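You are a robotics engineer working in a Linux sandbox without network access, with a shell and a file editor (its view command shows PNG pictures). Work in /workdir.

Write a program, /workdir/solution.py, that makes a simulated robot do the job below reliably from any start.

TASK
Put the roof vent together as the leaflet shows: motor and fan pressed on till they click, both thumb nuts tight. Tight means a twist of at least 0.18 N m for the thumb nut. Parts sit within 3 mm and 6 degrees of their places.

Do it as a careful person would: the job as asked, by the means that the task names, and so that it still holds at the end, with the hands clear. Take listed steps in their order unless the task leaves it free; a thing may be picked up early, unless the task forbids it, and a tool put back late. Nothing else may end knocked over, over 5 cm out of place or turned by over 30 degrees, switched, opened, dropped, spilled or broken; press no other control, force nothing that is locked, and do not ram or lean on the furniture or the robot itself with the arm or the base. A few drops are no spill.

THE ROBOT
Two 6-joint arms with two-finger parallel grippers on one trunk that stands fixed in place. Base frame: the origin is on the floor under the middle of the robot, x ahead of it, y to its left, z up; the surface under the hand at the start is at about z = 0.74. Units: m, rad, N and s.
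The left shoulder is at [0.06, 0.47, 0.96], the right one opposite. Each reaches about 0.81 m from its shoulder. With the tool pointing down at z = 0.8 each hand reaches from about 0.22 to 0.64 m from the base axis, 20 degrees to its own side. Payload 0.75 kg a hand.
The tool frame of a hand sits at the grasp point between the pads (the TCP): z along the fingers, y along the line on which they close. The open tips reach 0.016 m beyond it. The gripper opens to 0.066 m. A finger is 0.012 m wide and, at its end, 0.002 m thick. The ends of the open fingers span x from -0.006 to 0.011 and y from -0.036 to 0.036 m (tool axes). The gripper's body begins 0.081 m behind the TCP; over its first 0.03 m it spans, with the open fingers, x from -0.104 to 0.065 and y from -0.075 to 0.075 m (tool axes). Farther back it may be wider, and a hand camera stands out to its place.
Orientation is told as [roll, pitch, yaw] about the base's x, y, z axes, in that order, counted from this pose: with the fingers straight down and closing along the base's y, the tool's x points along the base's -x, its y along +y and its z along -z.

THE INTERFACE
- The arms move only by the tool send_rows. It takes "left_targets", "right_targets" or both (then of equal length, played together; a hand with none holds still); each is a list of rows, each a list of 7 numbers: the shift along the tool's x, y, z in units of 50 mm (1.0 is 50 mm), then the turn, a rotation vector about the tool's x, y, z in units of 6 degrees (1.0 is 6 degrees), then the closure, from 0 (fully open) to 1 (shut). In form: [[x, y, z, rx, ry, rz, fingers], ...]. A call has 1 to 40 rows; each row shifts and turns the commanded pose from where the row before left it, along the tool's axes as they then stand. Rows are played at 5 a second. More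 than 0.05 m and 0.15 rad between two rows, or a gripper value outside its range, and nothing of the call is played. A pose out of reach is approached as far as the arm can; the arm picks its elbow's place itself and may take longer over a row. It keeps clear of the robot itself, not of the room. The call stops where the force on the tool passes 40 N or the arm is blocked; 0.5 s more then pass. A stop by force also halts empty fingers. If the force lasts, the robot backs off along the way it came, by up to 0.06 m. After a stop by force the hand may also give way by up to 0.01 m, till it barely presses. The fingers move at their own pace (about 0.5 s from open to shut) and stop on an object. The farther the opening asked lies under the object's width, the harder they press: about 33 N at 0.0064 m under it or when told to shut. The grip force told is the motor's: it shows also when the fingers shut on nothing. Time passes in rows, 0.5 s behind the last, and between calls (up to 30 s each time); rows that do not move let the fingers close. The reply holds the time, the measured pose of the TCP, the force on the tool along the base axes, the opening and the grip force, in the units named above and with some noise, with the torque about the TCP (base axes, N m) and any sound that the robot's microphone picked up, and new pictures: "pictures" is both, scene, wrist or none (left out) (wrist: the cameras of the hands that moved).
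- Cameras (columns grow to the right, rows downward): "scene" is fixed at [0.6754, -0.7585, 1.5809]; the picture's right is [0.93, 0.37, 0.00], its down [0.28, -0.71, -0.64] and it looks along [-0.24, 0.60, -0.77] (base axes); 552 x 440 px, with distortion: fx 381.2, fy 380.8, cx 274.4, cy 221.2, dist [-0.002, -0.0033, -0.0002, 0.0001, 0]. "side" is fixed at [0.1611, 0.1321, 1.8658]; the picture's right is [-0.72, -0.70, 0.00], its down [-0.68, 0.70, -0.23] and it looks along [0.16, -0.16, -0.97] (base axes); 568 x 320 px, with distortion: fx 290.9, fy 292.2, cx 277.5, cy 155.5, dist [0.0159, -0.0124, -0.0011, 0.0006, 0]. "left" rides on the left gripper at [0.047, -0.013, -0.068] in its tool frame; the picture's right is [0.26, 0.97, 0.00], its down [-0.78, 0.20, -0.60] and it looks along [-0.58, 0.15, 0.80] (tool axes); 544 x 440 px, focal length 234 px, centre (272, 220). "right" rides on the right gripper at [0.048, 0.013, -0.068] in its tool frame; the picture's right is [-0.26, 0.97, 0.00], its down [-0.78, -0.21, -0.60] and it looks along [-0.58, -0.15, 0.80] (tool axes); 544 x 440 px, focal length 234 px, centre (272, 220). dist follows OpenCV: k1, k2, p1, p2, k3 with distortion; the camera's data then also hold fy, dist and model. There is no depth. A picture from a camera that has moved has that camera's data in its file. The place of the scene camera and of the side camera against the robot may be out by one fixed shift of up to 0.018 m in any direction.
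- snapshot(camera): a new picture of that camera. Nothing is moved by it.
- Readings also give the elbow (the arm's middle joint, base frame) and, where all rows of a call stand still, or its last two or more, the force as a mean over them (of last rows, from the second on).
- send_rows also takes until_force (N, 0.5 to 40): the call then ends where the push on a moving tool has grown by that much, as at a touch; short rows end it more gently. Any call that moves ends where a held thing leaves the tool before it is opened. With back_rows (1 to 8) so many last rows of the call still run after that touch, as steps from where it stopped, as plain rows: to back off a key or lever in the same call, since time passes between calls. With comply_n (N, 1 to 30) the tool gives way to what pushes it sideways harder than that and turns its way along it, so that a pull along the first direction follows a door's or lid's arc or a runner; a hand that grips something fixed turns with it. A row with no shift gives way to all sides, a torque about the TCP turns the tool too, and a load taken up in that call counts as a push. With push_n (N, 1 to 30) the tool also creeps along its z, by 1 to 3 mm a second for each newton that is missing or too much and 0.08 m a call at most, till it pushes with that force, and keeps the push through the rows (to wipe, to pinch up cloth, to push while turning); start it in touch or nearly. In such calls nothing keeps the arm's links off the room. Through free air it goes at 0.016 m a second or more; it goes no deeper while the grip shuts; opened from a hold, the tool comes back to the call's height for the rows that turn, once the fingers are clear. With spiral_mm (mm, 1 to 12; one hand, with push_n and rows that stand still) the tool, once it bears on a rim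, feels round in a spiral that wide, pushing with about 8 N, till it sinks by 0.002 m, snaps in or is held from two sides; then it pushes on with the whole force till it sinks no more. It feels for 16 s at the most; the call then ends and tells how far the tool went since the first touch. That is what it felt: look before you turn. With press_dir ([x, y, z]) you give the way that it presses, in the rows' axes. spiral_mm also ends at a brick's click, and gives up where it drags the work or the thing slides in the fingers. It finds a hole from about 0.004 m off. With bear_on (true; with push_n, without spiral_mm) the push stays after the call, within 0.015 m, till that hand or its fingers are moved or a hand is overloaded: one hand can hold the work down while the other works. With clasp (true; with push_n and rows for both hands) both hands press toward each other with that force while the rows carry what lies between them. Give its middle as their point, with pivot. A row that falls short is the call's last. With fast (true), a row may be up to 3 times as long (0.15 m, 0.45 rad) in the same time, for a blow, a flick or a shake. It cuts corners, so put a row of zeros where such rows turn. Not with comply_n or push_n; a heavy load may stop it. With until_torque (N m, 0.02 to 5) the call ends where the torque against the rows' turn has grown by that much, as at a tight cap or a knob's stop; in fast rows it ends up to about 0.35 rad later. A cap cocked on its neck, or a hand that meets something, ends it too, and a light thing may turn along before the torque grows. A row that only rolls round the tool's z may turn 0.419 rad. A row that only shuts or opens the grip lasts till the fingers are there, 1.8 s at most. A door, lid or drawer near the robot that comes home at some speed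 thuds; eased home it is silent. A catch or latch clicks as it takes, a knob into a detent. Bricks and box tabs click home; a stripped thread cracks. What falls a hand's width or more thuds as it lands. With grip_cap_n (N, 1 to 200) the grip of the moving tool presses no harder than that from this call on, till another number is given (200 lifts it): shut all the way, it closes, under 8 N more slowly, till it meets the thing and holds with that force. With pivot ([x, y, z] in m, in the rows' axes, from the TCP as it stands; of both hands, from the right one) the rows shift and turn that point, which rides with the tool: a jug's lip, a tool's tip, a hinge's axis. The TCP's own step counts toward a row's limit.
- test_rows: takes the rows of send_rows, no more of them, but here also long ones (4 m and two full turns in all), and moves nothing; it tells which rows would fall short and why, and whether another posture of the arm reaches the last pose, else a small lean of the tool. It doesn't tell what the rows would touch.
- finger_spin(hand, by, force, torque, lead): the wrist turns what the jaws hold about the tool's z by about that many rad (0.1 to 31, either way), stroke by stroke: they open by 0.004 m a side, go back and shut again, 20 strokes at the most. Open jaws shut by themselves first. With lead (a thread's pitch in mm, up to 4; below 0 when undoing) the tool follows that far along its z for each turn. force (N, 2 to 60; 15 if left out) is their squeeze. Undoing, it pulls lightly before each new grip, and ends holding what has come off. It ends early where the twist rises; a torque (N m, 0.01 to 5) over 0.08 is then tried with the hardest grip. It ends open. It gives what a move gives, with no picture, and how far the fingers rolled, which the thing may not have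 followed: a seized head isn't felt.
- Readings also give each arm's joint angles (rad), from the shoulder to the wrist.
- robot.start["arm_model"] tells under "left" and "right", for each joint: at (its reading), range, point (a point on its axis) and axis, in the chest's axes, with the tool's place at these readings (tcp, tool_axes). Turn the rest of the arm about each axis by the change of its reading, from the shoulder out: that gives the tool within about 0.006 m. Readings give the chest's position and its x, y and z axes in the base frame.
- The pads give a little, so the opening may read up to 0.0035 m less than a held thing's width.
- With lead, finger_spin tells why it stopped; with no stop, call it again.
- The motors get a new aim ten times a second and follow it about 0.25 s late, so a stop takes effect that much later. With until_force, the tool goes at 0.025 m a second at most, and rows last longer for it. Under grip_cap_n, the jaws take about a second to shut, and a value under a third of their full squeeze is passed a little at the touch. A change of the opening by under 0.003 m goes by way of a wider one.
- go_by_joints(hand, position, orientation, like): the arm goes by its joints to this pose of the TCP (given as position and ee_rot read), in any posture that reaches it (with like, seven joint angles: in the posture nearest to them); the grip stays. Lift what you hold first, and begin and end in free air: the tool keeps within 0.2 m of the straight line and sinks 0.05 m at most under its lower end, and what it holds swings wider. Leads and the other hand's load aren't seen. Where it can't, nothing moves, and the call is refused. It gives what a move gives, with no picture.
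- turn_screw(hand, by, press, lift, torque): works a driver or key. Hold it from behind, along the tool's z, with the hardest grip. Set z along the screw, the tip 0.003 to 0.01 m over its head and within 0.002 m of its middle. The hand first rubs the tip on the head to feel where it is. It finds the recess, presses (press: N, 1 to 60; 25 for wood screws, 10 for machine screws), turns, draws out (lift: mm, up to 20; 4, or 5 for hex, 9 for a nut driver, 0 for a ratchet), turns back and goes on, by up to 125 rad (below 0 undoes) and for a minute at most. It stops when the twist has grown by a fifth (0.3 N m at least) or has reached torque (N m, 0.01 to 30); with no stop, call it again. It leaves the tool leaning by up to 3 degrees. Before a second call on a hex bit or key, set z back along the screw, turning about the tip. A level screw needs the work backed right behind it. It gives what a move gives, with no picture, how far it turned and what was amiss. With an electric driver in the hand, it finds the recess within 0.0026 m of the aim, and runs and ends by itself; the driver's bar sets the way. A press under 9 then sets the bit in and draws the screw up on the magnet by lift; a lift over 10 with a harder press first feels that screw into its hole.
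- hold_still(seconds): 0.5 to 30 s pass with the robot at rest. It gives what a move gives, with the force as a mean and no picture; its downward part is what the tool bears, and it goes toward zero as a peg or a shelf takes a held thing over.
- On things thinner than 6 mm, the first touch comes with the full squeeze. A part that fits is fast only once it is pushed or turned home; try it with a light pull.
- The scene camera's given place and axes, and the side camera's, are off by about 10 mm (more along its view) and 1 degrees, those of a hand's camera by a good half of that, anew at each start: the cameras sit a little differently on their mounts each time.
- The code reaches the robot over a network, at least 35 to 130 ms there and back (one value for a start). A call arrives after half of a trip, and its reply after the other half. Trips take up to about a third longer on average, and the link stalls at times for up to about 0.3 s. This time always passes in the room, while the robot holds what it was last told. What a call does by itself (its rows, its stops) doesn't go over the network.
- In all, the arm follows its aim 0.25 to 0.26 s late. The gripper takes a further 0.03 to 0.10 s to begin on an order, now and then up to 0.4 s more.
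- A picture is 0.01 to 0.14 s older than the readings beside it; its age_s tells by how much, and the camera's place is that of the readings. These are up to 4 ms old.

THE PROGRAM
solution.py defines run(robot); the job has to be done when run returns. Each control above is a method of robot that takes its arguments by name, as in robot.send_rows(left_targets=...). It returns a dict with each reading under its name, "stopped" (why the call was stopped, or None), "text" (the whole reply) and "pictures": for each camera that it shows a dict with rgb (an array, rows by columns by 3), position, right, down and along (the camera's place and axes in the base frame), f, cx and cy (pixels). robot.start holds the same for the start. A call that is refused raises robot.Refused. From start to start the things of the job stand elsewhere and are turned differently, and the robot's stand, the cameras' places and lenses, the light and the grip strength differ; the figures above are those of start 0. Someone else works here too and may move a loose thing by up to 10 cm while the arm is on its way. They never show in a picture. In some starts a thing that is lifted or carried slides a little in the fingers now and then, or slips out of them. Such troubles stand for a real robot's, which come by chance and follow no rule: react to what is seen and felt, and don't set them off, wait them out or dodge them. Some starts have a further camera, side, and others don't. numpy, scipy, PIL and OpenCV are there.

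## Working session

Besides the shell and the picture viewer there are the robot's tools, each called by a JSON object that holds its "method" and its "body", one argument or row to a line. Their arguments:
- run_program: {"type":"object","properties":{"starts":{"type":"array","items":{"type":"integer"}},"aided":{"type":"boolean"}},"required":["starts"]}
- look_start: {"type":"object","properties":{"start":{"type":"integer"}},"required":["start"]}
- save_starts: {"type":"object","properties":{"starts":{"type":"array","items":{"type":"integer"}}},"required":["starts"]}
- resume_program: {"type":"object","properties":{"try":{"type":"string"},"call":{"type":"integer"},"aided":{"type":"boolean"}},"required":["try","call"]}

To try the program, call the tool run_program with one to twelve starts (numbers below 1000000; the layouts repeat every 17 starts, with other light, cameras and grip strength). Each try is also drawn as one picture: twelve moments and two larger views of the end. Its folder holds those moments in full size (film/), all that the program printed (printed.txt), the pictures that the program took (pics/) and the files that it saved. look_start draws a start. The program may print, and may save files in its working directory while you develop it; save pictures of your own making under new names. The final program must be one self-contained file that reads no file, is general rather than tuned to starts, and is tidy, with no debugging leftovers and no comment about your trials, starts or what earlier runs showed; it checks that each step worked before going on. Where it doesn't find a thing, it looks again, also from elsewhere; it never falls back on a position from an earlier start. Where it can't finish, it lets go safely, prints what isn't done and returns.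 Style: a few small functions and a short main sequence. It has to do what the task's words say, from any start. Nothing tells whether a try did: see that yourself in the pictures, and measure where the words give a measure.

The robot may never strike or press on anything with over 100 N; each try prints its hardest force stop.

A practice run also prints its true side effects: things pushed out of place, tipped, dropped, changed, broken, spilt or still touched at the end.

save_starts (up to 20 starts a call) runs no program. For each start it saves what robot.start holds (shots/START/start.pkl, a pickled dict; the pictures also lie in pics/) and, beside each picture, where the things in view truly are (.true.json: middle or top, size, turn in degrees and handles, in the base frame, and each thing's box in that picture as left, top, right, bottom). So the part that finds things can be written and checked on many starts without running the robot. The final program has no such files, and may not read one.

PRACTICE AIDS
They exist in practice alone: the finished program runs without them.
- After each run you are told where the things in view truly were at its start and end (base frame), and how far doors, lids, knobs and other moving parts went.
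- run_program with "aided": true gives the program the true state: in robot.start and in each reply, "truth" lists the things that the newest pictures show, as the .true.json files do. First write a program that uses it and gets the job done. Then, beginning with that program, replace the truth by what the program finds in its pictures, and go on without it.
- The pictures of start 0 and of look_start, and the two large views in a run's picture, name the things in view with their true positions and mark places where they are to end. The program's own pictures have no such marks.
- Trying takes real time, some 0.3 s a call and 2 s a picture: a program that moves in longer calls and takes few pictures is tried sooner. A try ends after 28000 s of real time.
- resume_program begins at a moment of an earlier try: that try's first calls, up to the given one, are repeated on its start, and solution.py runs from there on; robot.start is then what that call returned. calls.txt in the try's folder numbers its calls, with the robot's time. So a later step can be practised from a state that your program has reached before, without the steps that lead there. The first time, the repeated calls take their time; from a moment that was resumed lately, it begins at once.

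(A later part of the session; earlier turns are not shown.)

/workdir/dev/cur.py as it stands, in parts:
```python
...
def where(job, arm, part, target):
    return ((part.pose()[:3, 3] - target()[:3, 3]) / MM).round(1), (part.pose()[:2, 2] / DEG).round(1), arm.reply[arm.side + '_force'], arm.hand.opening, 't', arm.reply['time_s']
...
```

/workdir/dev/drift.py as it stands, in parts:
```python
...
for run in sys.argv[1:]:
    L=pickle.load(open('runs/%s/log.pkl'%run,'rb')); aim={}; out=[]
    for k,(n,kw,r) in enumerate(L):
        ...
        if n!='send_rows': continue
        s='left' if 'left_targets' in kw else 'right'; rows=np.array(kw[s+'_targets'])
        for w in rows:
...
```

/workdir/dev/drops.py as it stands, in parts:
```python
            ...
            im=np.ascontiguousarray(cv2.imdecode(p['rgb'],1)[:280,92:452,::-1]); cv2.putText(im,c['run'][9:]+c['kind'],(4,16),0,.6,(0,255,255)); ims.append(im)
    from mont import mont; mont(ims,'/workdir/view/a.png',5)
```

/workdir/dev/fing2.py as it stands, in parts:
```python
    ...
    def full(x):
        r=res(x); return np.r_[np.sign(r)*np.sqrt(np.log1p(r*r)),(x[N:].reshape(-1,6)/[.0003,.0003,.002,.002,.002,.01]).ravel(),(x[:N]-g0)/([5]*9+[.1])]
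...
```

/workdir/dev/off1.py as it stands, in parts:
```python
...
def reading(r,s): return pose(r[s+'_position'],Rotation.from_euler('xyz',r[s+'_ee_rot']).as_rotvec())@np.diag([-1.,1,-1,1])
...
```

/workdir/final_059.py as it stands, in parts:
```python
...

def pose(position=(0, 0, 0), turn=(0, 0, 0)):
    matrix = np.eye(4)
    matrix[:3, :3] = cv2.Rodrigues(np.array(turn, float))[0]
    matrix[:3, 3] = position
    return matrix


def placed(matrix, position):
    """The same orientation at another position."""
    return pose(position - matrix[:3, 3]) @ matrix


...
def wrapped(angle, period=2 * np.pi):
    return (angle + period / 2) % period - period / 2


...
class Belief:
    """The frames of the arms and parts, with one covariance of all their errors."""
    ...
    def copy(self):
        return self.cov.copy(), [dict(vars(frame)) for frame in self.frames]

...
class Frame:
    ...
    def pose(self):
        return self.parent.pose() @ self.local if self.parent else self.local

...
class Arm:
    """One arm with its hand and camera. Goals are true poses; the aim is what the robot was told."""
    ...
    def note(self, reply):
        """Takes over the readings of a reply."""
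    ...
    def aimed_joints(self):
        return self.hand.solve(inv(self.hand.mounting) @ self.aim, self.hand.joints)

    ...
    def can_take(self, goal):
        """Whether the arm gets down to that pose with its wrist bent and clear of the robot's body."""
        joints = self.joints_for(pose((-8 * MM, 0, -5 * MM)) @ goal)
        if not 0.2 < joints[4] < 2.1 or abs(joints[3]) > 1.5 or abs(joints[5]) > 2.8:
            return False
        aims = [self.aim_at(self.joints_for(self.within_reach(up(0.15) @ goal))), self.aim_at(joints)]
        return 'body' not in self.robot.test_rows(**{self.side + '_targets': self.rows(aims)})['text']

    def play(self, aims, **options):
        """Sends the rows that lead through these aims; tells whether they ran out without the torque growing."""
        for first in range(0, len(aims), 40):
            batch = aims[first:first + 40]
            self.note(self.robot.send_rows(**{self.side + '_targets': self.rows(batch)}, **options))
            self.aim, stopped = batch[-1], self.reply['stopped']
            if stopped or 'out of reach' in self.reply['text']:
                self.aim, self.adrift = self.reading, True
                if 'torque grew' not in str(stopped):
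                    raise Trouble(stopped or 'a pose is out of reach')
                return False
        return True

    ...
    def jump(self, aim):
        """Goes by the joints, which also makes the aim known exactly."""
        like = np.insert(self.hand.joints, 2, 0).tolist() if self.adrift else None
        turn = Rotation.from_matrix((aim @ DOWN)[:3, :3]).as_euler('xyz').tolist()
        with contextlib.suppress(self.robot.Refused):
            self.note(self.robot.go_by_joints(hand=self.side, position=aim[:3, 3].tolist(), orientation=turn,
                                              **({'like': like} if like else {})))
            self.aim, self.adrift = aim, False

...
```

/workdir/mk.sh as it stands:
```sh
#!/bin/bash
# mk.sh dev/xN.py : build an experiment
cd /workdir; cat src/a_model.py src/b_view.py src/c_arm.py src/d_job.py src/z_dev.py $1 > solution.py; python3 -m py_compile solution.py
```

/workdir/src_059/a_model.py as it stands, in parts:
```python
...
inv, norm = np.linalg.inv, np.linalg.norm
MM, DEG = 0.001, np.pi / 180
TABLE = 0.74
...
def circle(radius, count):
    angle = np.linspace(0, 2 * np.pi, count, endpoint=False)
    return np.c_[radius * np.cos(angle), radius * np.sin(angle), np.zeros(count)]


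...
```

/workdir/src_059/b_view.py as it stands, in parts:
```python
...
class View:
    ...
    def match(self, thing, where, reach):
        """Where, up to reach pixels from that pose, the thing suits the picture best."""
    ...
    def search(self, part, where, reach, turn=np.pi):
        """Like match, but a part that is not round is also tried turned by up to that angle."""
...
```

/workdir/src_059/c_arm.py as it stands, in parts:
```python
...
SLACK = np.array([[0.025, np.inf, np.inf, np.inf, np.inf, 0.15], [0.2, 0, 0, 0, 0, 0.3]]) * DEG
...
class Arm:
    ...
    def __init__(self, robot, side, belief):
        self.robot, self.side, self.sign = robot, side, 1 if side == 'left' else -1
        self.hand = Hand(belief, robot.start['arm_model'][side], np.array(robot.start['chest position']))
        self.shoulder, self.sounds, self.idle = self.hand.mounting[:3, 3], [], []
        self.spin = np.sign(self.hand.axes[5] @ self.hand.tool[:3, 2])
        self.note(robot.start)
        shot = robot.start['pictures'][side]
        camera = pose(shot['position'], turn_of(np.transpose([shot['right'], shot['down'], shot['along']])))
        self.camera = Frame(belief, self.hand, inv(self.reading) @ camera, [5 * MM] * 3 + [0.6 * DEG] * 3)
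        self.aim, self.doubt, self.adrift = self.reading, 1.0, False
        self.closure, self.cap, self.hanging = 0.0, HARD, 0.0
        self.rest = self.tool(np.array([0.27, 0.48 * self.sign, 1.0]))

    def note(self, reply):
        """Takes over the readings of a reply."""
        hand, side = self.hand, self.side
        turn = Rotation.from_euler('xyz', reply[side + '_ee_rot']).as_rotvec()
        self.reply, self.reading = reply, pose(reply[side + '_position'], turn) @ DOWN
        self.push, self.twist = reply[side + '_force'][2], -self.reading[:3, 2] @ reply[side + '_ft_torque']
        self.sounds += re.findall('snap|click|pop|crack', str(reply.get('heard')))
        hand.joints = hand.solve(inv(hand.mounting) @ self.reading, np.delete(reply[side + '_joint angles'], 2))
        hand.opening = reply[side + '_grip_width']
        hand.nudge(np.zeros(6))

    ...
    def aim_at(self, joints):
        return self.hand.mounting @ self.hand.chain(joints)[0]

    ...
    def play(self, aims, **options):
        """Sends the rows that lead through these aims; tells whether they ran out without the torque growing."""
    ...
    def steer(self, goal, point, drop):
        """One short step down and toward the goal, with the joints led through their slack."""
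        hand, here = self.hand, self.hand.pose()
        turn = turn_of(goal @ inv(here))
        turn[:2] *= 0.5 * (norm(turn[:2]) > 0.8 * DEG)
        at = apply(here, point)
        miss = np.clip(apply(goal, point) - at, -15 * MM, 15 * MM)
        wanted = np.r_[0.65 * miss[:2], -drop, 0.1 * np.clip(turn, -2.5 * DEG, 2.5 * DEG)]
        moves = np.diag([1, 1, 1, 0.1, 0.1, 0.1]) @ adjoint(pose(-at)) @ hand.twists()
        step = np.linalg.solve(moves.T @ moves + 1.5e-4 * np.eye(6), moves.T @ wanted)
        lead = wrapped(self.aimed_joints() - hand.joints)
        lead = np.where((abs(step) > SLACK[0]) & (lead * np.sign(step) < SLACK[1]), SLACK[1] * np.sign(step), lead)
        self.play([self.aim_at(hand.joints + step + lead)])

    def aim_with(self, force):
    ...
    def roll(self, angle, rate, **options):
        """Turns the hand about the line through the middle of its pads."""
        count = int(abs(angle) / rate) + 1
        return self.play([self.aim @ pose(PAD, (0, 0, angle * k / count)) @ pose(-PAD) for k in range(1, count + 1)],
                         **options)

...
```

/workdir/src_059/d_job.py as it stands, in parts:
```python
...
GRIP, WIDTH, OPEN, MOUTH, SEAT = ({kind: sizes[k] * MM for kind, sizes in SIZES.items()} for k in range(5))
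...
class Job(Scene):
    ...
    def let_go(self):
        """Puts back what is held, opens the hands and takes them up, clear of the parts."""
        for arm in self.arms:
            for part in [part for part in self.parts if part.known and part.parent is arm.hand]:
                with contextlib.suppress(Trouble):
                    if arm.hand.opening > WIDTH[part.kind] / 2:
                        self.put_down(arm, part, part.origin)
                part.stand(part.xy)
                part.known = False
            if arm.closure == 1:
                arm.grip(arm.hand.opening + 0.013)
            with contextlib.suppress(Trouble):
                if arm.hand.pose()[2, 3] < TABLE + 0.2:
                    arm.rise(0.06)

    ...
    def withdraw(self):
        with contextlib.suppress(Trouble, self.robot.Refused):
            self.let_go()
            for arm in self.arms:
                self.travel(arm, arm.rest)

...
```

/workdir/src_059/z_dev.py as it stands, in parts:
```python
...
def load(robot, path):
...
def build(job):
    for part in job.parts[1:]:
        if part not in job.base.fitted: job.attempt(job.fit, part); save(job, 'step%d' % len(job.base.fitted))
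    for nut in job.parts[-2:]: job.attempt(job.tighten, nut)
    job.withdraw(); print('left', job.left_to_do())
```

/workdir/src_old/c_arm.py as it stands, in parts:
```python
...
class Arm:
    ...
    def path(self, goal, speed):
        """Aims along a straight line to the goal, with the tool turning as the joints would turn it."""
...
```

View /workdir/view/a.jpg

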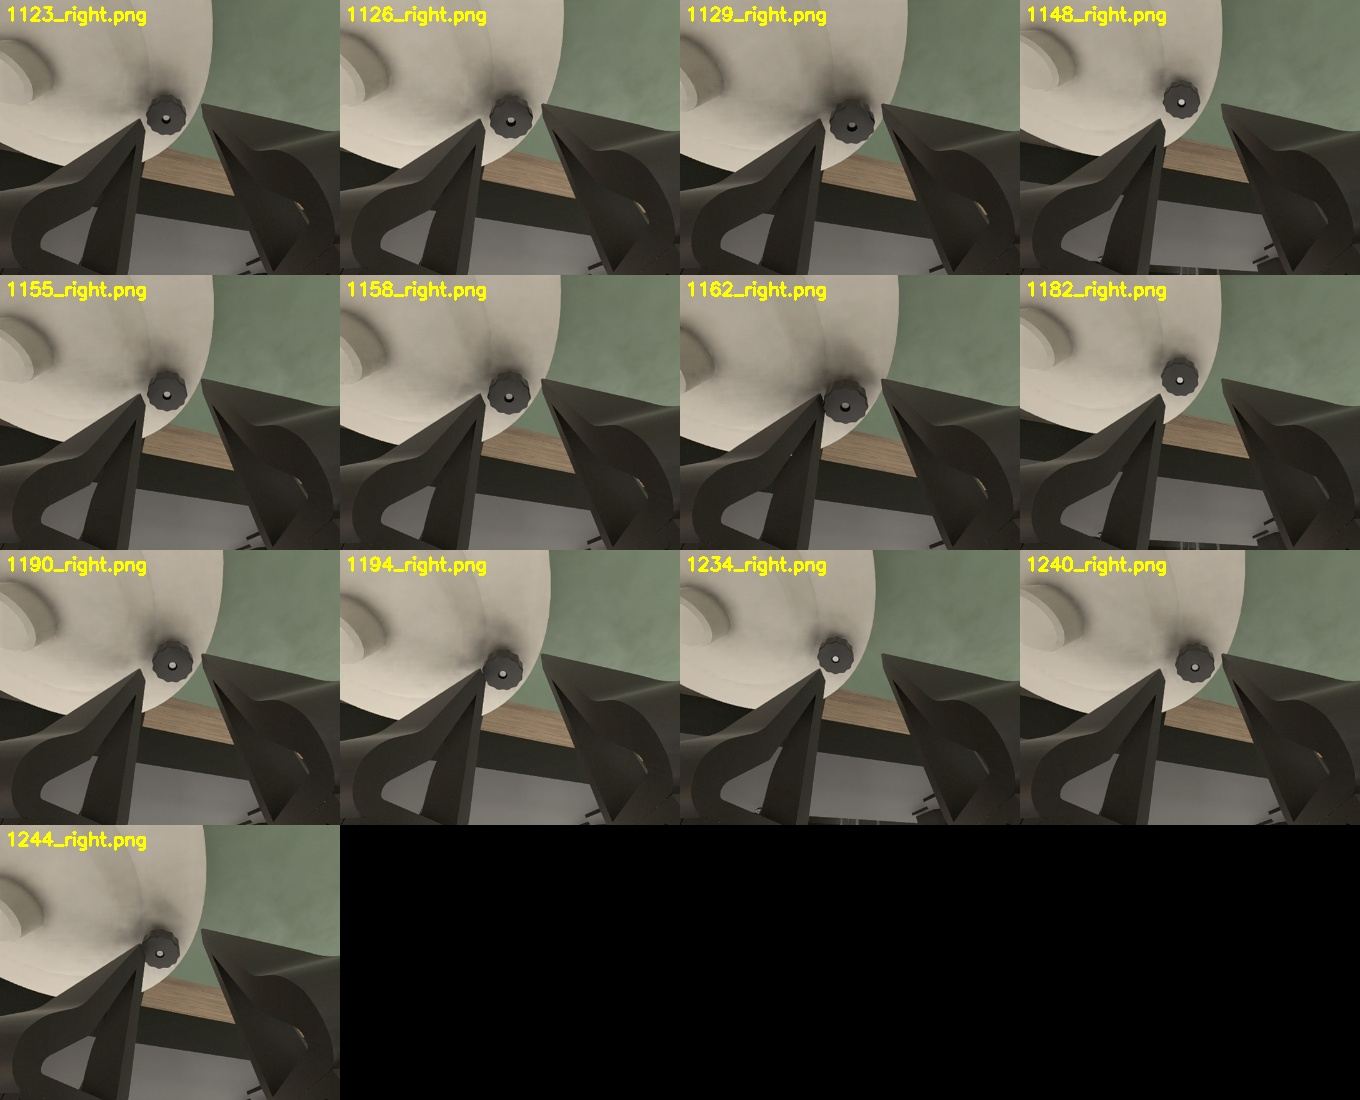

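{"method": "run_program", "body": {
  "starts": [275,281,284,288],
  "aided": true
}}

```text
start 275: the program ran to its end; ended at 1854 s after 1525 calls; force stops 0; side effects: none; picture: runs/060_start275/film.png
truly, at the start (base frame, m): vent base middle [0.452, -0.05, 0.794], turned -89.0 degrees; fly screen middle [0.529, 0.163, 0.749], turned -9.0 degrees; vent dome middle [0.527, -0.394, 0.765], turned -170.0 degrees; spacer middle [0.319, -0.26, 0.76], turned -171.0 degrees; spacer middle [0.301, 0.023, 0.76], turned 159.0 degrees; fan motor middle [0.342, 0.153, 0.76], turned 167.0 degrees; fan middle [0.357, 0.299, 0.753], turned -111.0 degrees; thumb nut middle [0.298, -0.128, 0.747], turned -164.0 degrees; thumb nut middle [0.55, -0.198, 0.747], turned -124.0 degrees
truly, at the end (base frame, m): vent base middle [0.351, 0.011, 0.794], turned -90.0 degrees; fly screen middle [0.351, 0.01, 0.758], turned 32.0 degrees; vent dome middle [0.352, 0.01, 0.845], turned 90.0 degrees; spacer middle [0.352, 0.092, 0.81], turned 132.0 degrees; fan motor middle [0.351, 0.011, 0.788], turned -157.0 degrees; fan middle [0.35, 0.01, 0.81], turned -134.0 degrees; thumb nut middle [0.352, 0.093, 0.842], turned -148.0 degrees; thumb nut middle [0.35, -0.071, 0.842], turned -115.0 degrees
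Trouble with the nut: the nut is not where it was
The vent is put together.

start 281: the program ran to its end; ended at 1946 s after 1562 calls; force stops 0; side effects: none; picture: runs/060_start281/film.png
truly, at the start (base frame, m): vent base middle [0.471, 0.001, 0.794], turned -115.0 degrees; fly screen middle [0.557, 0.252, 0.749], turned 93.0 degrees; vent dome middle [0.556, -0.353, 0.765], turned -29.0 degrees; spacer middle [0.435, -0.17, 0.76], turned -90.0 degrees; spacer middle [0.308, -0.049, 0.76], turned -176.0 degrees; fan motor middle [0.284, 0.007, 0.76], turned 159.0 degrees; fan middle [0.4, 0.253, 0.753], turned 20.0 degrees; thumb nut middle [0.33, -0.312, 0.747], turned -55.0 degrees; thumb nut middle [0.364, -0.251, 0.747], turned -175.0 degrees
truly, at the end (base frame, m): vent base middle [0.356, -0.006, 0.794], turned -92.0 degrees; fly screen middle [0.356, -0.007, 0.758], turned 118.0 degrees; vent dome middle [0.356, -0.007, 0.845], turned 88.0 degrees; spacer middle [0.359, 0.075, 0.81], turned -49.0 degrees; spacer middle [0.353, -0.089, 0.81], turned -110.0 degrees; fan motor middle [0.356, -0.006, 0.788], turned 136.0 degrees; fan middle [0.357, -0.007, 0.81], turned -5.0 degrees; thumb nut middle [0.353, -0.088, 0.842], turned -61.0 degrees; thumb nut middle [0.359, 0.076, 0.842], turned -130.0 degrees
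The vent is put together.

start 284: the program ran to its end; ended at 2102 s after 1781 calls; force stops 0; side effects: none; picture: runs/060_start284/film.png
truly, at the start (base frame, m): vent base middle [0.517, 0.182, 0.794], turned -178.0 degrees; fly screen middle [0.612, 0.391, 0.749], turned -90.0 degrees; vent dome middle [0.537, -0.092, 0.765], turned -167.0 degrees; spacer middle [0.376, 0.106, 0.76], turned -18.0 degrees; spacer middle [0.358, -0.268, 0.76], turned -129.0 degrees; fan motor middle [0.489, 0.365, 0.76], turned -39.0 degrees; fan middle [0.369, 0.368, 0.753], turned -93.0 degrees; thumb nut middle [0.312, 0.043, 0.747], turned -90.0 degrees; thumb nut middle [0.326, -0.027, 0.747], turned -94.0 degrees
truly, at the end (base frame, m): vent base middle [0.331, 0.011, 0.794], turned -114.0 degrees; fly screen middle [0.332, 0.011, 0.758], turned -58.0 degrees; vent dome middle [0.332, 0.011, 0.845], turned -114.0 degrees; spacer middle [0.365, 0.085, 0.81], turned -73.0 degrees; spacer middle [0.298, -0.064, 0.81], turned -110.0 degrees; fan motor middle [0.331, 0.011, 0.788], turned -90.0 degrees; fan middle [0.33, 0.009, 0.81], turned -142.0 degrees; thumb nut middle [0.365, 0.085, 0.842], turned 173.0 degrees; thumb nut middle [0.298, -0.064, 0.842], turned -83.0 degrees
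The vent is put together.

start 288: the program ran to its end; ended at 2006 s after 1669 calls; force stops 0; side effects: none; picture: runs/060_start288/film.png
truly, at the start (base frame, m): vent base middle [0.518, -0.03, 0.794], turned -94.0 degrees; fly screen middle [0.52, 0.2, 0.749], turned -46.0 degrees; vent dome middle [0.661, -0.312, 0.765], turned 154.0 degrees; spacer middle [0.365, -0.032, 0.76], turned -107.0 degrees; spacer middle [0.346, -0.229, 0.76], turned -173.0 degrees; fan motor middle [0.322, 0.015, 0.76], turned 174.0 degrees; fan middle [0.552, 0.426, 0.753], turned -154.0 degrees; thumb nut middle [0.366, -0.122, 0.747], turned 157.0 degrees; thumb nut middle [0.401, -0.182, 0.747], turned -79.0 degrees
truly, at the end (base frame, m): vent base middle [0.359, -0.007, 0.794], turned -92.0 degrees; fly screen middle [0.359, -0.006, 0.758], turned -16.0 degrees; vent dome middle [0.359, -0.006, 0.845], turned -92.0 degrees; spacer middle [0.355, -0.088, 0.81], turned -82.0 degrees; spacer middle [0.362, 0.075, 0.81], turned -107.0 degrees; fan motor middle [0.359, -0.007, 0.788], turned -126.0 degrees; fan middle [0.357, -0.006, 0.81], turned 152.0 degrees; thumb nut middle [0.362, 0.075, 0.842], turned -162.0 degrees; thumb nut middle [0.356, -0.089, 0.842], turned -68.0 degrees
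Trouble with the motor: the motor is not where it was
The vent is put together.
```

```bash
cd /workdir; cat > dev/swing.py <<'E'
import sys,glob,re,numpy as np,pickle
np.set_printoptions(suppress=True,linewidth=220)
# lateral misses of every descent that ends in a grip
def descents(f):
    cur=[]
    for l in open(f):
        m=re.match(r'#(\d+)\s+down \[(.*?)\] \[(.*?)\]',l)
        if m: cur.append([int(m[1])]+[float(x) for x in m[2].split()]+[float(x) for x in m[3].split()]); continue
        if re.search(r'  width|TROUBLE|  depth|  held|SHIFT|FIT',l):
            if cur: yield np.array(cur),l.strip()
            cur=[]
if __name__=='__main__':
  for pre in sys.argv[1:]:
    for f in sorted(glob.glob('runs/%s*/notes.txt'%pre)):
        out=[]
        for d,l in descents(f):
            if 'width 0.02' in l and abs(float(l.split()[2])-0.0263)<0.0006 or 'TROUBLE' in l:
                low=d[d[:,3]>-18]
                if len(low): out.append('%d:%.1f'%(d[0,0],np.hypot(low[:,1],low[:,2]).max()))
        print(f.split('/')[1],' '.join(out))
E
python3 dev/swing.py 060; ls runs/*/notes.txt | cut -d/ -f2 | cut -c1-3 | sort | uniq -c | tail -22 | tr '\n' ' '; grep -n -B12 -A3 TROUBLE runs/060_start275/notes.txt | cut -c1-200
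```

```text
060_start275 58:0.9 810:2.9 892:2.3 965:0.7 998:1.5 1030:1.5 1062:3.2 1094:2.0 1125:4.8 1159:5.6 1207:7.7 1276:0.9 1339:2.5 1403:2.6 1485:6.5
060_start281 724:2.8 805:3.4 887:2.5 965:0.6 1000:1.6 1032:1.2 1065:1.6 1100:1.8 1135:2.1 1171:2.3 1225:3.6 1266:1.5 1298:1.0 1330:0.8 1363:3.7 1399:3.6 1435:2.3 1470:0.7 1520:5.2
060_start284 61:3.4 180:2.5 1135:3.5 1210:1.4 1242:3.5 1274:2.8 1307:3.0 1341:1.2 1374:0.9 1455:1.5 1492:0.8 1558:1.3 1627:4.0 1694:1.4 1743:1.5
060_start288 121:1.1 841:2.7 925:2.3 1007:2.4 1079:1.2 1112:2.6 1145:2.1 1178:2.1 1211:3.2 1245:1.3 1280:4.7 1332:6.2 1369:0.6 1402:1.2 1435:1.7 1468:2.7 1502:2.8 1536:2.3 1572:1.1 1628:3.4
      1 020       1 021       1 022       1 023       1 024       1 025       1 026       1 027       4 028       1 029       2 030       5 031       1 032       6 033       1 034      11 035      12 037      12 038      12 039       4 043       4 054       4 060 520-#773 test_rows every row is in reach
521-#773 FIT nut 1 right lean 0
522-#777   sight base 0.81 [ 0.5 -0.4 -0. ] [-0. -0.  0.]
523-#781   sight nut 0.71 [1.4 1.6 0. ] [0. 0. 0.]
524-#782    down [  2.3   1.8 -36.3] [ 0.6 -0.6 -0.3] [0.0, -0.1, 1.0]
525-#783   sight nut 0.69 [-0.5 -0.1 -0. ] [ 0.  0. -0.]
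526-#784    down [  2.8   1.4 -29.6] [ 0.6 -0.9  0.2] [-2.1, -1.5, 1.0]
527-#785    down [ -0.1  -0.4 -28.6] [ 0.1 -0.1  0.1] [0.9, 1.0, 1.1]
528-#786    down [ -0.6  -0.7 -26.8] [0.1 0.  0.2] [-0.1, 0.0, 1.9]
529-#787    down [ -0.3  -1.1 -24.7] [-0.2  0.  -0.4] [-0.7, 0.1, 1.9]
530-#788    down [  0.7  -0.8 -20.6] [-0.3 -0.1 -0.2] [0.6, 0.9, 1.0]
531-#789   sight nut 0.05 [ 3.6 13.  -0. ] [0. 0. 0.]
532:#789 TROUBLE fit nut the nut is not where it was
533-#800   found nut 0.92 [ 0.499 -0.262] 0
534-#801 test_rows every row is in reach
535-#802 test_rows every row is in reach
```

```bash
cd /workdir; awk '/^#(11[5-9][0-9]|12[0-3][0-9]) /' runs/060_start275/notes.txt | grep -v roll | cut -c1-130; echo; awk '/^#(148[0-9]|149[0-9]|150[0-5]) /' runs/060_start275/notes.txt | grep -v roll | cut -c1-130
```

```text
#1159    down [ -0.8  11.3 -29.3] [ 1.5 -0.8  1.4] [1.1, 1.2, -0.2]
#1160   sight base 0.69 [1.8 0.2 0. ] [ 0. -0.  0.]
#1161    down [ -1.7   5.5 -29.3] [ 0.6 -0.3 -0. ] [-0.6, -0.1, 0.6]
#1162    down [ -0.3   2.  -28.7] [ 0.1 -0.1 -0.1] [-1.5, -2.1, 1.0]
#1163    down [  0.2   1.3 -25.8] [ 0.2 -0.2 -0.1] [-1.5, -2.8, 0.6]
#1164    down [  1.    0.5 -22. ] [ 0.5 -0.2  0.4] [-1.8, -3.9, 1.1]
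#1165    down [ -4.4   3.2 -19. ] [ 0.5 -0.2  0.5] [-1.9, -1.9, 1.2]
#1166    down [ -4.6   3.2 -15.8] [ 0.6 -0.3  0.6] [-3.2, -4.7, 0.5]
#1167   sight base 0.69 [-0.4 -0.2 -0. ] [-0.  0. -0.]
#1168    down [ -4.3  -0.9 -15.6] [-0.1  0.2  0.1] [0.4, 0.7, 1.4]
#1169    down [ -2.5  -0.5 -12.7] [0.1 0.2 0. ] [0.0, 0.7, 1.8]
#1170    down [-0.2  0.1 -9.7] [ 0.1  0.1 -0.1] [1.2, 1.3, 1.2]
#1171    down [-0.6 -0.7 -7.5] [ 0.1  0.2 -0.1] [1.7, 0.3, 1.1]
#1172   sight base 0.67 [-0.4 -0.2 -0. ] [0. 0. 0.]
#1173    down [ 0.2  0.2 -4.2] [ 0.   0.2 -0.2] [0.3, 0.1, 1.7]
#1174    down [ 0.3  0.1 -0.7] [ 0.1  0.1 -0.2] [-0.1, -1.0, 0.8]
#1175   sight base 0.66 [-0.3 -0.2 -0. ] [-0. -0.  0.]
#1176   width 0.0267 miss [0.4 0.  0.5] 0
#1196   stroke 0.27 0.087 94.9 [([0.36, 0.086, 0.848], -127.0, 0, 0.841), ([0.345, -0.078, 0.842], -118.0, 0, 0.835)] [([0.352, 0.
#1207    down [ -1.8  13.1 -32.3] [ 1.2 -0.5  1.5] [-2.4, -1.8, 0.3]
#1208   sight base 0.69 [0.2 1.1 0. ] [-0. -0. -1.]
#1209    down [  0.3   7.4 -28.8] [ 0.8 -0.3  0.5] [-3.0, -4.0, 0.0]
#1210    down [ -0.7   2.3 -26.1] [ 0.2 -0.2 -0.1] [-1.6, -3.3, 0.3]
#1211    down [  0.5   0.6 -22.3] [ 0.4 -0.4  0. ] [-2.3, -4.7, 0.0]
#1212    down [  0.2  -0.9 -20.7] [ 0.1 -0.2  0.1] [-1.3, -1.8, 0.2]
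#1213    down [ -5.7   2.5 -18.1] [0.3 0.  0.8] [-2.0, -1.8, 1.3]
#1214   sight base 0.68 [-0.4 -0.2 -0. ] [0. 0. 0.]
#1215    down [ -7.4   2.  -17.4] [-0.1  0.3  0.9] [0.4, 1.2, 0.6]
#1216    down [ -2.8  -0.2 -14.3] [-0.2  0.1 -0. ] [0.2, 0.0, 1.3]
#1217    down [-1.1  1.  -9.3] [-0.3  0.  -0.1] [1.7, 1.2, 0.7]
#1218   sight base 0.65 [-0.4 -0.2 -0. ] [-0. -0.  0.]
#1219    down [ 0.7 -0.1 -8. ] [-0.   0.2  0.4] [1.2, -0.6, 1.0]
#1220    down [-5.   2.9 -5.5] [-0.3  0.4  1. ] [-0.7, 0.8, 1.1]
#1221    down [-3.8  4.  -0.4] [ 0.2 -0.1  0.4] [-1.0, -0.9, 0.5]
#1222   sight base 0.68 [-0.4 -0.2 -0. ] [ 0.  0. -0.]
#1224   width 0.0261 miss [-0.5 -2.6  0.2] 1
#1226   stroke 0.29 0.087 94.9 [([0.358, 0.084, 0.848], -126.0, 0, 0.841), ([0.345, -0.079, 0.842], -119.0, 0, 0.835)] [([0.351, 0

#1485    down [ 14.6  -1.  -35.7] [-1.2 -0.8  2. ] [0.1, 0.3, 0.2]
#1486   sight base 0.76 [-1.9  1.5  0. ] [-0. -0.  1.]
#1487    down [  7.1  -2.4 -35.3] [-0.8 -0.2 -0.1] [-1.9, 4.6, 0.9]
#1488    down [  2.6  -1.7 -32.8] [-0.4 -0.2 -0.2] [-2.7, 3.8, 0.3]
#1489    down [  0.9  -0.4 -28.9] [-0.4 -0.2 -0.2] [-3.0, 4.0, 0.1]
#1490    down [ -0.3   0.7 -25.8] [-0.4 -0.2 -0.2] [-3.4, 3.1, 0.1]
#1491    down [ -2.    1.6 -25.7] [ 0.1 -0.2  0.3] [-1.2, 1.8, 0.5]
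#1492    down [  4.1   7.7 -23.1] [0.4 0.3 0.9] [0.2, -1.8, 1.3]
#1493    down [  6.2   4.8 -18.2] [0.2 0.1 0.7] [1.4, -0.8, 0.8]
#1494   sight base 0.71 [-0.2  0.4  0. ] [ 0. -0.  1.]
#1495    down [  1.    1.7 -16.4] [ 0.3  0.3 -0.4] [0.9, -1.7, 1.2]
#1496    down [  0.1  -0.  -14.4] [ 0.4  0.2 -0.4] [0.8, -0.5, 1.8]
#1497    down [ -0.3  -0.8 -11.6] [ 0.1  0.2 -0.1] [-0.1, 0.9, 2.1]
#1498    down [ 4.7  4.1 -8.3] [0.  0.2 0.9] [0.5, 1.6, 1.7]
#1499   sight base 0.71 [-0.1  1.4  0. ] [-0. -0.  1.]
#1500    down [ 4.8  4.4 -7. ] [0.2 0.3 0.4] [-0.4, -0.9, 1.5]
#1501    down [ 4.2  2.9 -3.4] [0.2 0.2 0.1] [0.9, -1.1, 0.8]
#1502    down [ 1.3  0.9 -0.8] [ 0.4  0.2 -0.4] [0.0, -0.1, 1.1]
#1503   sight base 0.72 [-0.2 -0.6 -0. ] [ 0.  0. -0.]
#1504   width 0.0267 miss [-0.  -1.3 -0.5] 0
```

```bash
cd /workdir; cat > dev/jl.py <<'E'
# joint-level view of steering calls: aimed joints minus read joints, and the moves made
import sys,pickle,numpy as np,importlib.util
np.set_printoptions(suppress=True,linewidth=220,precision=2,floatmode='fixed')
spec=importlib.util.spec_from_file_location('S','final_059.py'); S=importlib.util.module_from_spec(spec); spec.loader.exec_module(S)
class R: pass
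def replay(run):
    L=pickle.load(open('runs/%s/log.pkl'%run,'rb')); r=R(); r.start=L[0][2]
    b=S.Belief(15); arms={s:S.Arm(r,s,b) for s in('left','right')}; out={}
    for k,(name,kw,rep) in enumerate(L[1:],1):
        if name=='send_rows':
            side='left' if 'left_targets' in kw else 'right'; a=arms[side]; q0=a.hand.joints.copy(); a0=a.aimed_joints()
            for row in kw[side+'_targets']: a.aim=a.aim@S.pose(np.array(row[:3])*.05,np.array(row[3:6])*6*S.DEG)
            a.note(rep); a1=a.aimed_joints()
            if rep['stopped'] or 'out of reach' in rep['text']: a.aim=a.reading
            out[k]=dict(side=side,rows=len(kw[side+'_targets']),q0=q0,q1=a.hand.joints.copy(),a0=a0,a1=a1,t=rep['time_s'],f=rep[side+'_force'],pic='pictures' in kw,p=a.reading[:3,3].copy())
        elif name=='go_by_joints':
            a=arms[kw['hand']]; a.note(rep); a.aim=S.pose(kw['position'],S.Rotation.from_euler('xyz',kw['orientation']).as_rotvec())@S.DOWN
    return out
if __name__=='__main__':
    o=replay(sys.argv[1]); D=S.DEG
    for k in range(int(sys.argv[2]),int(sys.argv[3])):
        if k in o:
            e=o[k]; print(k,e['rows'],'P' if e['pic'] else ' ','aimstep',S.wrapped(e['a1']-e['a0'])/D,'moved',S.wrapped(e['q1']-e['q0'])/D,'lead',S.wrapped(e['a1']-e['q1'])/D)
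E
python3 dev/jl.py 060_start275 1203 1226 | cut -c1-190
```

```text
1203 1   aimstep [-0.00 -0.34 -0.45 -0.00  0.76 -0.07] moved [ 0.02 -0.30 -0.54 -0.04  0.96  0.06] lead [ 0.91 -0.83 -3.10  0.27  0.78 -0.04]
1204 1   aimstep [-0.01 -0.59  0.00 -0.01  0.19 -0.10] moved [ 0.01 -0.66 -0.02  0.00  0.18  0.01] lead [ 0.89 -0.77 -3.08  0.27  0.79 -0.16]
1205 2   aimstep [-0.93 -1.72  0.51 -0.28  3.96  0.03] moved [-0.80 -1.94  0.07 -0.12  3.32 -0.18] lead [ 0.77 -0.55 -2.64  0.10  1.42  0.05]
1206 40   aimstep [  0.13   0.44   0.45   0.12  -1.25 155.89] moved [  0.03  -0.13   0.23   0.01  -0.73 156.51] lead [ 0.87  0.01 -2.42  0.22  0.90 -0.56]
1207 19   aimstep [  0.06   0.29   0.09   0.06  -0.54 -96.95] moved [ -0.02   0.12   0.15  -0.04  -0.65 -96.88] lead [ 0.95  0.18 -2.48  0.32  1.00 -0.63]
1208 1 P aimstep [-0.00 -0.00  0.00 -0.00 -0.00 -0.00] moved [ 0.00  0.07 -0.03  0.03  0.20 -0.12] lead [ 0.95  0.11 -2.45  0.28  0.81 -0.51]
1209 1   aimstep [ 0.63  0.85 -0.86  0.12 -0.76 -0.77] moved [ 0.54  0.43 -0.12  0.02 -0.99 -0.35] lead [ 1.04  0.53 -3.18  0.39  1.04 -0.93]
1210 1   aimstep [ 0.27  0.66 -0.52  0.13 -0.56 -0.26] moved [ 0.13  0.65 -0.57  0.32 -0.69 -0.62] lead [ 1.18  0.53 -3.14  0.20  1.16 -0.57]
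1211 1   aimstep [ 0.15  0.39 -0.06  0.01 -0.33  1.16] moved [ 0.24  0.60 -0.26  0.01 -0.05  0.40] lead [ 1.10  0.32 -2.94  0.20  0.88  0.19]
1212 1   aimstep [-0.00  0.32  0.07  0.00 -0.38 -0.02] moved [ 0.07  0.15  0.06  0.00 -0.52  0.11] lead [ 1.02  0.49 -2.93  0.19  1.03  0.05]
1213 1   aimstep [-1.27  0.16  0.33 -0.00 -0.48 -0.11] moved [-0.68  0.33 -0.02 -0.27 -0.33  0.14] lead [ 0.43  0.32 -2.58  0.46  0.88 -0.20]
1214 1 P aimstep [-0.00 -0.00  0.00 -0.00 -0.00 -0.00] moved [-0.11 -0.00  0.01  0.16  0.05  0.06] lead [ 0.54  0.32 -2.58  0.30  0.83 -0.26]
1215 1   aimstep [ 0.51  0.08  0.47 -0.01 -0.54 -0.54] moved [ 0.02  0.02  0.13 -0.21 -0.62 -0.04] lead [ 1.03  0.38 -2.24  0.50  0.91 -0.77]
1216 1   aimstep [ 0.55 -0.09  0.78 -0.00 -0.66 -0.34] moved [ 0.48  0.08  0.50  0.28 -0.55 -0.56] lead [ 1.10  0.21 -1.96  0.22  0.80 -0.55]
1217 1   aimstep [ 0.17  0.03  0.56  0.00 -0.57  1.05] moved [ 0.03 -0.01  1.05  0.13 -1.09 -0.06] lead [ 1.23  0.24 -2.45  0.09  1.31  0.56]
1218 1 P aimstep [ 0.00  0.00 -0.00  0.00  0.00  0.00] moved [ 0.02  0.03 -0.02  0.00 -0.00  0.02] lead [ 1.21  0.22 -2.42  0.09  1.31  0.53]
1219 1   aimstep [ 0.11  0.27  0.15  0.00 -0.41  0.17] moved [ 0.37  0.12 -0.02 -0.34 -0.01  1.01] lead [ 0.94  0.36 -2.25  0.43  0.91 -0.31]
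1220 1   aimstep [-1.19  0.28  0.13 -0.00 -0.41 -0.47] moved [-0.77  0.16  0.26  0.06 -0.75 -0.18] lead [ 0.52  0.48 -2.38  0.37  1.25 -0.60]
1221 1   aimstep [ 0.44  0.17  0.32 -0.00 -0.48 -0.60] moved [-0.01  0.60  0.00  0.11  0.12 -0.69] lead [ 0.97  0.06 -2.06  0.25  0.65 -0.52]
1222 1 P aimstep [-0.00 -0.00  0.00 -0.00 -0.00 -0.00] moved [ 0.00  0.02  0.01  0.00 -0.03 -0.00] lead [ 0.97  0.04 -2.08  0.25  0.67 -0.51]
1223 1   aimstep [ 0.43  0.11 -0.14  0.00  0.03  0.00] moved [ 0.41  0.04 -0.05 -0.16 -0.05 -0.05] lead [ 0.99  0.11 -2.17  0.42  0.75 -0.47]
1224 2   aimstep [ 0.00  0.00 -0.00  0.00  0.00  0.00] moved [ 0.20 -0.06  0.15  0.07 -0.23 -0.12] lead [ 0.79  0.17 -2.32  0.35  0.99 -0.35]
1225 1   aimstep [-0.00  0.27  0.15 -0.00 -0.00 -0.00] moved [-0.01  0.02 -0.01 -0.00 -0.01 -0.01] lead [ 0.80  0.43 -2.15  0.34  0.99 -0.34]
```

```bash
cd /workdir; cat dev/drift.py | head -40; cat > dev/lead0.py <<'E'
import sys; sys.path.insert(0,'dev')
from jl import *
import cv2
W,H=1300,230; ims=[]
for run in sys.argv[1:]:
    o=replay(run); L=pickle.load(open('runs/%s/log.pkl'%run,'rb')); im=np.full((H,W,3),255,np.uint8); n=max(o)
    for y in (-1,0,1): cv2.line(im,(0,int(H/2-y*60)),(W,int(H/2-y*60)),(200,200,200),1)
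    for k,(name,kw,rep) in enumerate(L):
        if name=='go_by_joints': cv2.line(im,(k*W//n,0),(k*W//n,H),(0,160,0),1)
        elif k and rep.get('stopped'): cv2.line(im,(k*W//n,0),(k*W//n,30),(0,0,0),1)
    for k,e in o.items():
        l=S.wrapped(e['a1']-e['q1'])/S.DEG
        cv2.circle(im,(k*W//n,int(H/2-l[0]*60)),1,(255,0,0) if e['side']=='left' else (0,0,255),-1)
    cv2.putText(im,run,(5,15),0,.5,(0,0,0),1); ims.append(im)
cv2.imwrite('view/a.png',np.vstack(ims))
E
python3 dev/lead0.py 060_start275 060_start281 060_start284 060_start288
```

```text
import sys,pickle,numpy as np
from scipy.spatial.transform import Rotation as R
np.set_printoptions(suppress=True,linewidth=200)
def P(p,rot): T=np.eye(4); T[:3,3]=p; T[:3,:3]=R.from_euler('xyz',rot).as_matrix()@np.diag([-1,1,-1]); return T
for run in sys.argv[1:]:
    L=pickle.load(open('runs/%s/log.pkl'%run,'rb')); aim={}; out=[]
    for k,(n,kw,r) in enumerate(L):
        if n=='go_by_joints': aim[kw['hand']]=P(kw['position'],kw['orientation']); out.append('%d JUMP %s'%(k,kw['hand'][0]))
        if n!='send_rows': continue
        s='left' if 'left_targets' in kw else 'right'; rows=np.array(kw[s+'_targets'])
        for w in rows:
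            D=np.eye(4); D[:3,3]=w[:3]*.05; D[:3,:3]=R.from_rotvec(w[3:6]*np.pi/30).as_matrix(); aim[s]=aim[s]@D
        rd=P(r[s+'_position'],r[s+'_ee_rot'])
        if r['stopped']: aim[s]=rd; out.append('%d STOP'%k)
        if len(rows)>10 and rows[:,5].sum()<-10 and abs(rows[:,5]).mean()>.7 and len(rows)<40 and k>len(L)-620:
            out.append('%d %s %s rot %s'%(k,s[0],((rd-aim[s])[:3,3]*1e3).round(1),np.degrees(R.from_matrix(rd[:3,:3]@aim[s][:3,:3].T).as_rotvec()).round(1)))
    print(run); print('\n'.join(out[-20:]))
```

View /workdir/view/a.png

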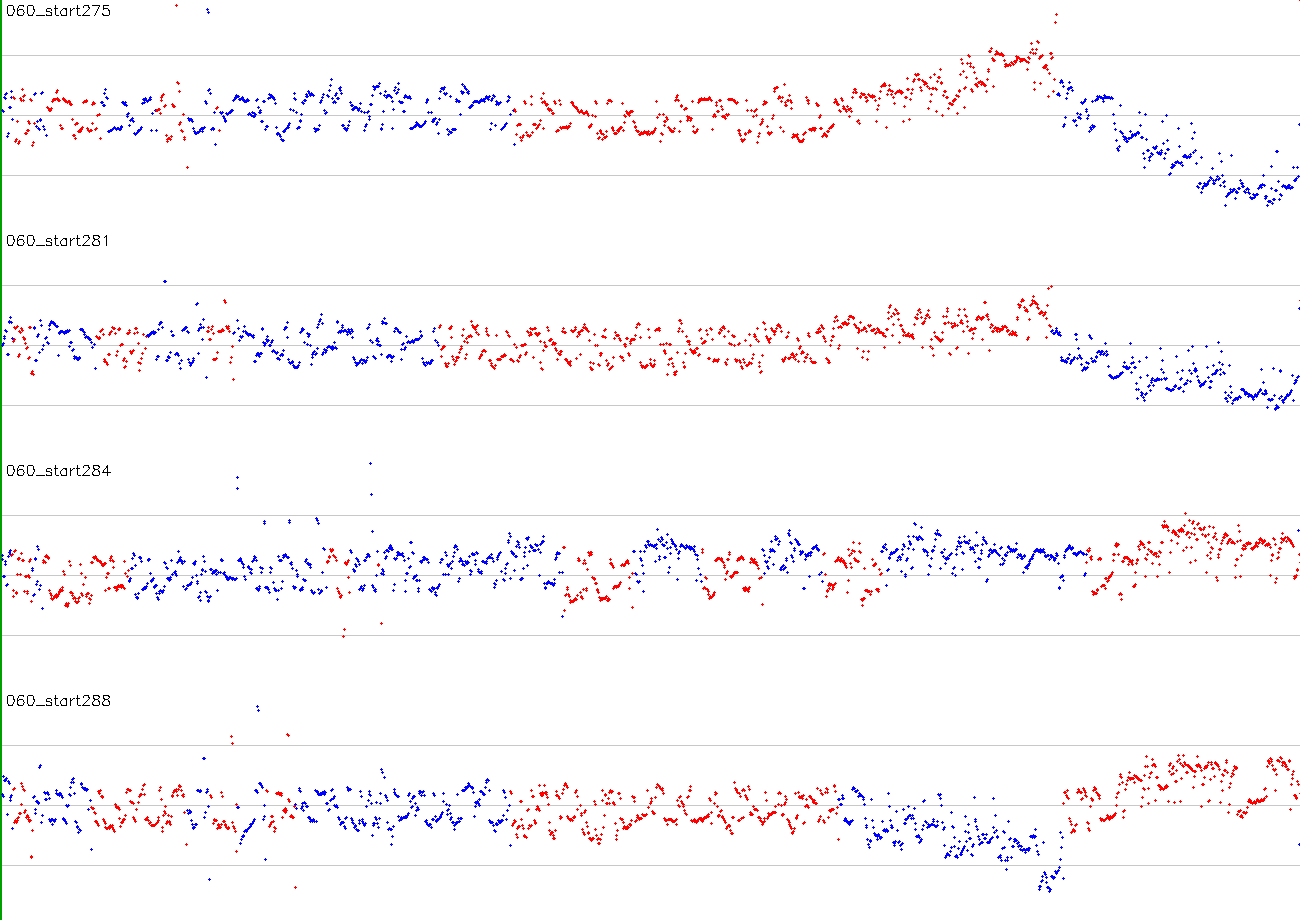

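```bash
cd /workdir; cat > dev/jumps.py <<'E'
import sys,glob; sys.path.insert(0,'dev')
from jl import *
for f in sorted(glob.glob('runs/0[345]*/log.pkl'))[-62:]:
    run=f.split('/')[1]; L=pickle.load(open(f,'rb'))
    ks=[k for k,(n,kw,r) in enumerate(L) if n=='go_by_joints' and k>5]
    if not ks or L[1][0]!='go_by_joints': continue
    o=replay(run)
    for k in ks:
        s=L[k][1]['hand']; b=max(j for j in o if j<k and o[j]['side']==s); 
        lead=lambda js: np.median([S.wrapped(o[j]['a1']-o[j]['q1'])[0]/S.DEG for j in js if j in o and o[j]['side']==s] or [np.nan])
        print(run,k,s,'dt %.1f'%(L[k][2]['time_s']-o[b]['t']),'moved mm',(np.array(L[k][2][s+'_position'])-o[b]['p'])*1e3,'q6 %.2f -> %.2f'%(o[b]['q1'][5],L[k][2][s+'_joint angles'][6]),'lead0 %.2f -> %.2f'%(lead(range(k-45,k-20)),lead(range(k+1,k+20))))
print(L[0][2]['arm_model']['right']['range'])
E
python3 dev/jumps.py | tail -24; cat dev/ed.py; ls runs/060_start275/*.pkl; grep SAVED runs/060_start2{75,88}/notes.txt | grep step8; ls dev | tr '\n' ' '
```

```text
033_start104 388 left dt 0.8 moved mm [-0.20  0.70  0.70] q6 0.00 -> 0.00 lead0 0.11 -> -0.20
035_start127 266 right dt 0.9 moved mm [-0.30 -0.20  0.80] q6 0.12 -> 0.12 lead0 -0.15 -> 0.25
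037_start0 98 left dt 0.9 moved mm [0.10 0.90 0.30] q6 0.02 -> 0.02 lead0 0.08 -> 0.26
037_start4 904 right dt 0.8 moved mm [-1.40 -1.30  0.70] q6 -0.36 -> -0.36 lead0 0.21 -> 0.28
037_start8 390 left dt 0.8 moved mm [20.40 12.10  8.30] q6 0.09 -> 0.03 lead0 -0.05 -> -0.08
038_start6 173 left dt 0.8 moved mm [-0.30  0.50  0.60] q6 0.15 -> 0.15 lead0 0.23 -> 0.02
038_start6 2095 right dt 0.9 moved mm [-0.30 -0.20  0.40] q6 -0.10 -> -0.10 lead0 0.17 -> -0.01
039_start104 2669 left dt 0.8 moved mm [-1.10  0.60 -0.50] q6 -0.03 -> -0.01 lead0 nan -> 0.02
039_start104 2680 left dt 0.9 moved mm [-2.70 -1.80 -7.60] q6 0.06 -> 0.04 lead0 0.19 -> 0.01
039_start104 2692 left dt 0.8 moved mm [-2.30 -1.20 -5.30] q6 0.07 -> 0.06 lead0 -0.00 -> 0.41
039_start119 102 left dt 0.8 moved mm [0.10 0.50 0.90] q6 0.03 -> 0.03 lead0 -0.31 -> -0.20
039_start119 909 right dt 0.8 moved mm [-1.80 -0.90  0.40] q6 -1.24 -> -1.24 lead0 0.29 -> 0.14
043_start218 490 right dt 0.8 moved mm [-0.70 -0.40  1.40] q6 -1.01 -> -1.01 lead0 -0.13 -> -0.33
054_start230 520 left dt 0.8 moved mm [ 0.00  0.40 -0.20] q6 -0.53 -> -0.53 lead0 -0.17 -> 0.09
054_start235 488 right dt 0.9 moved mm [-0.50 -1.50  0.40] q6 -0.74 -> -0.73 lead0 -0.15 -> -0.02
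[[-3.05433, 3.05433], [-1.81514, 1.22173], [0.0, 0.0], [0.03491, 3.10669], [-3.05433, 3.05433], [-1.8326, 2.19911], [-3.05433, 3.05433]]
A,B,C,D='src/a_model.py','src/b_view.py','src/c_arm.py','src/d_job.py'
def rep(f,a,b,n=1):
    s=open(f).read(); assert s.count(a)>=1,(f,a); assert n==0 or s.count(a)==n,(a,s.count(a)); open(f,'w').write(s.replace(a,b))
def between(f,a,b,new):
    s=open(f).read(); i=s.index(a); j=s.index(b,i) if b else len(s); open(f,'w').write(s[:i]+new+s[j:])
runs/060_start275/log.pkl
runs/060_start275/state_base.pkl
runs/060_start275/state_step1.pkl
runs/060_start275/state_step2.pkl
runs/060_start275/state_step3.pkl
runs/060_start275/state_step4.pkl
runs/060_start275/state_step5.pkl
runs/060_start275/state_step6.pkl
runs/060_start275/state_step7.pkl
runs/060_start275/state_step8.pkl
runs/060_start275/state_survey.pkl
runs/060_start275/notes.txt:#961 SAVED step8
runs/060_start288/notes.txt:#1074 SAVED step8
ba.py ba2.pkl ba2.py ba_T.pkl cal.py cal2.py cal3.py cal4.py calls.py cams.pkl cases.py chk.py cover.py crop.py cur.py dragsim.py drift.py drop.py drops.py e1.py e2.py e3.py e4.py e5.py e6.py e7.py ed.py fanfit.py fing.py fing2.py fit0.py full.py hunt.py inj.py inject.py ins.py j1.py j2.py j3.py j4.py jl.py jumps.py k1.py k2.py k3.py k4.py kin0.py layouts.pkl lead0.py lib0.py lib1.py liesim.py mont.py moved.py n1.py off.py off1.py off2.py off3.py pics.py plansim.py plansim2.py plansim3.py plot.py poses_007_start2.pkl poses_007_start7.pkl poses_007_start9.pkl r1.py replay.py rings.py rows0.pkl rows6.pkl rowsum.py rp.py scores.py sheet.py snaps.py strokes.py sum.sh swing.py t1.pkl t1.py tilt.py tr.py truepose.py why.py x1.py x10.py x11.py x12.py x13.py x14.py x15.py x16.py x2.py x3.py x4.py x5.py x6.py x7.py x8.py x9.py xlib.py 
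```

```bash
cd /workdir; python3 - <<'E'
import sys; sys.path.insert(0,'dev')
from ed import *
rep(C,'''        lead = wrapped(self.aimed_joints() - hand.joints)
        lead = np.where((abs(step) > SLACK[0]) & (lead * np.sign(step) < SLACK[1]), SLACK[1] * np.sign(step), lead)
        self.play([self.aim_at(hand.joints + step + lead)])
''','''        lead, sense = wrapped(self.aimed_joints() - hand.joints), np.sign(step) * (abs(step) > SLACK[0])
        slack = sense * np.clip(SLACK[1] - sense * lead, 0, 1.5 * DEG)
        self.play([self.aim_at(hand.joints + lead + slack + step)])
''')
rep(C,'''        """Turns the hand about the line through the middle of its pads."""
        count = int(abs(angle) / rate) + 1
''','''        """Turns the hand about the line through the middle of its pads; the aim is no longer exact after that."""
        count, self.adrift = int(abs(angle) / rate) + 1, True
''')
rep(D,'''                with contextlib.suppress(Trouble):
                    if arm.hand.opening > WIDTH''','''                with contextlib.suppress(Trouble, self.robot.Refused):
                    if arm.hand.opening > WIDTH''')
rep(D,'''            with contextlib.suppress(Trouble):
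                if arm.hand.pose()[2, 3] < TABLE + 0.2:''','''            with contextlib.suppress(Trouble, self.robot.Refused):
                if arm.hand.pose()[2, 3] < TABLE + 0.2:''')
E
cat > dev/r2.py <<'E'
def main(robot):
    t = robot.start['time_s']
    for run in ('060_start275', '060_start288'):
        st = pickle.load(open('/workdir/runs/%s/state_step8.pkl' % run, 'rb'))
        old = pickle.load(open('/workdir/runs/%s/log.pkl' % run, 'rb'))[st['call']][2]
        if norm(np.subtract(old['right_position'], robot.start['right_position'])) + norm(np.subtract(old['left_position'], robot.start['left_position'])) < 0.003:
            return build(load(robot, '/workdir/runs/%s/state_step8.pkl' % run))
    print('no state', t)
E
cat dev/r1.py; cat dev/calls.py; python3 - <<'E'
import pickle
for run,k in (('060_start275',961),('060_start288',1074)):
    L=pickle.load(open('/workdir/runs/%s/log.pkl'%run,'rb')); t=L[k][2]['time_s']
    print(run,t,[l.strip() for l in open('/workdir/runs/%s/calls.txt'%run) if abs(float(l.split()[1])-t)<2.5])
E
./mk.sh dev/r2.py
```

```text
def main(robot): build(load(robot, '/workdir/runs/033_start103/state_step8.pkl'))
import sys,pickle,numpy as np
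np.set_printoptions(suppress=True,linewidth=200)
run,a,b=sys.argv[1],int(sys.argv[2]),int(sys.argv[3]); names=sys.argv[4:]
L=pickle.load(open('runs/%s/log.pkl'%run,'rb'))
for k in range(a,b):
    n,kw,r=L[k]
    side='left' if 'left_targets' in kw or kw.get('hand')=='left' else 'right'
    rows=np.array(kw.get(side+'_targets',[[0]*7]))
    t=[([round(c*1e3) for c in x['centre']],round(x['yaw'])) for x in r.get('truth') or [] if any(x['name'].endswith(m) for m in names)]
    if n=='test_rows': continue
    print(k,side[0],len(rows),(rows[:,:3].sum(0)*50).round(1),(rows[:,3:6].sum(0)*6).round(0),round(rows[-1,6],2),'|',(np.array(r[side+'_position'])*1e3).round(1),(np.array(r[side+'_ee_rot'][:2])*57.3).round(1),'j6',round(r[side+'_joint angles'][6]*57.3),'w',round(r[side+'_grip_width']*1e3,1),r[side+'_force'],str(t).replace(',','') if t else '')
060_start275 941.5 ['959 939.7 s send_rows', '960 940.5 s send_rows', '961 941.5 s send_rows', '962 942.2 s send_rows']
060_start288 1057.2 ['1071 1054.8 s send_rows', '1072 1055.6 s send_rows', '1073 1056.4 s send_rows', '1074 1057.2 s send_rows', '1075 1058.0 s send_rows']
```

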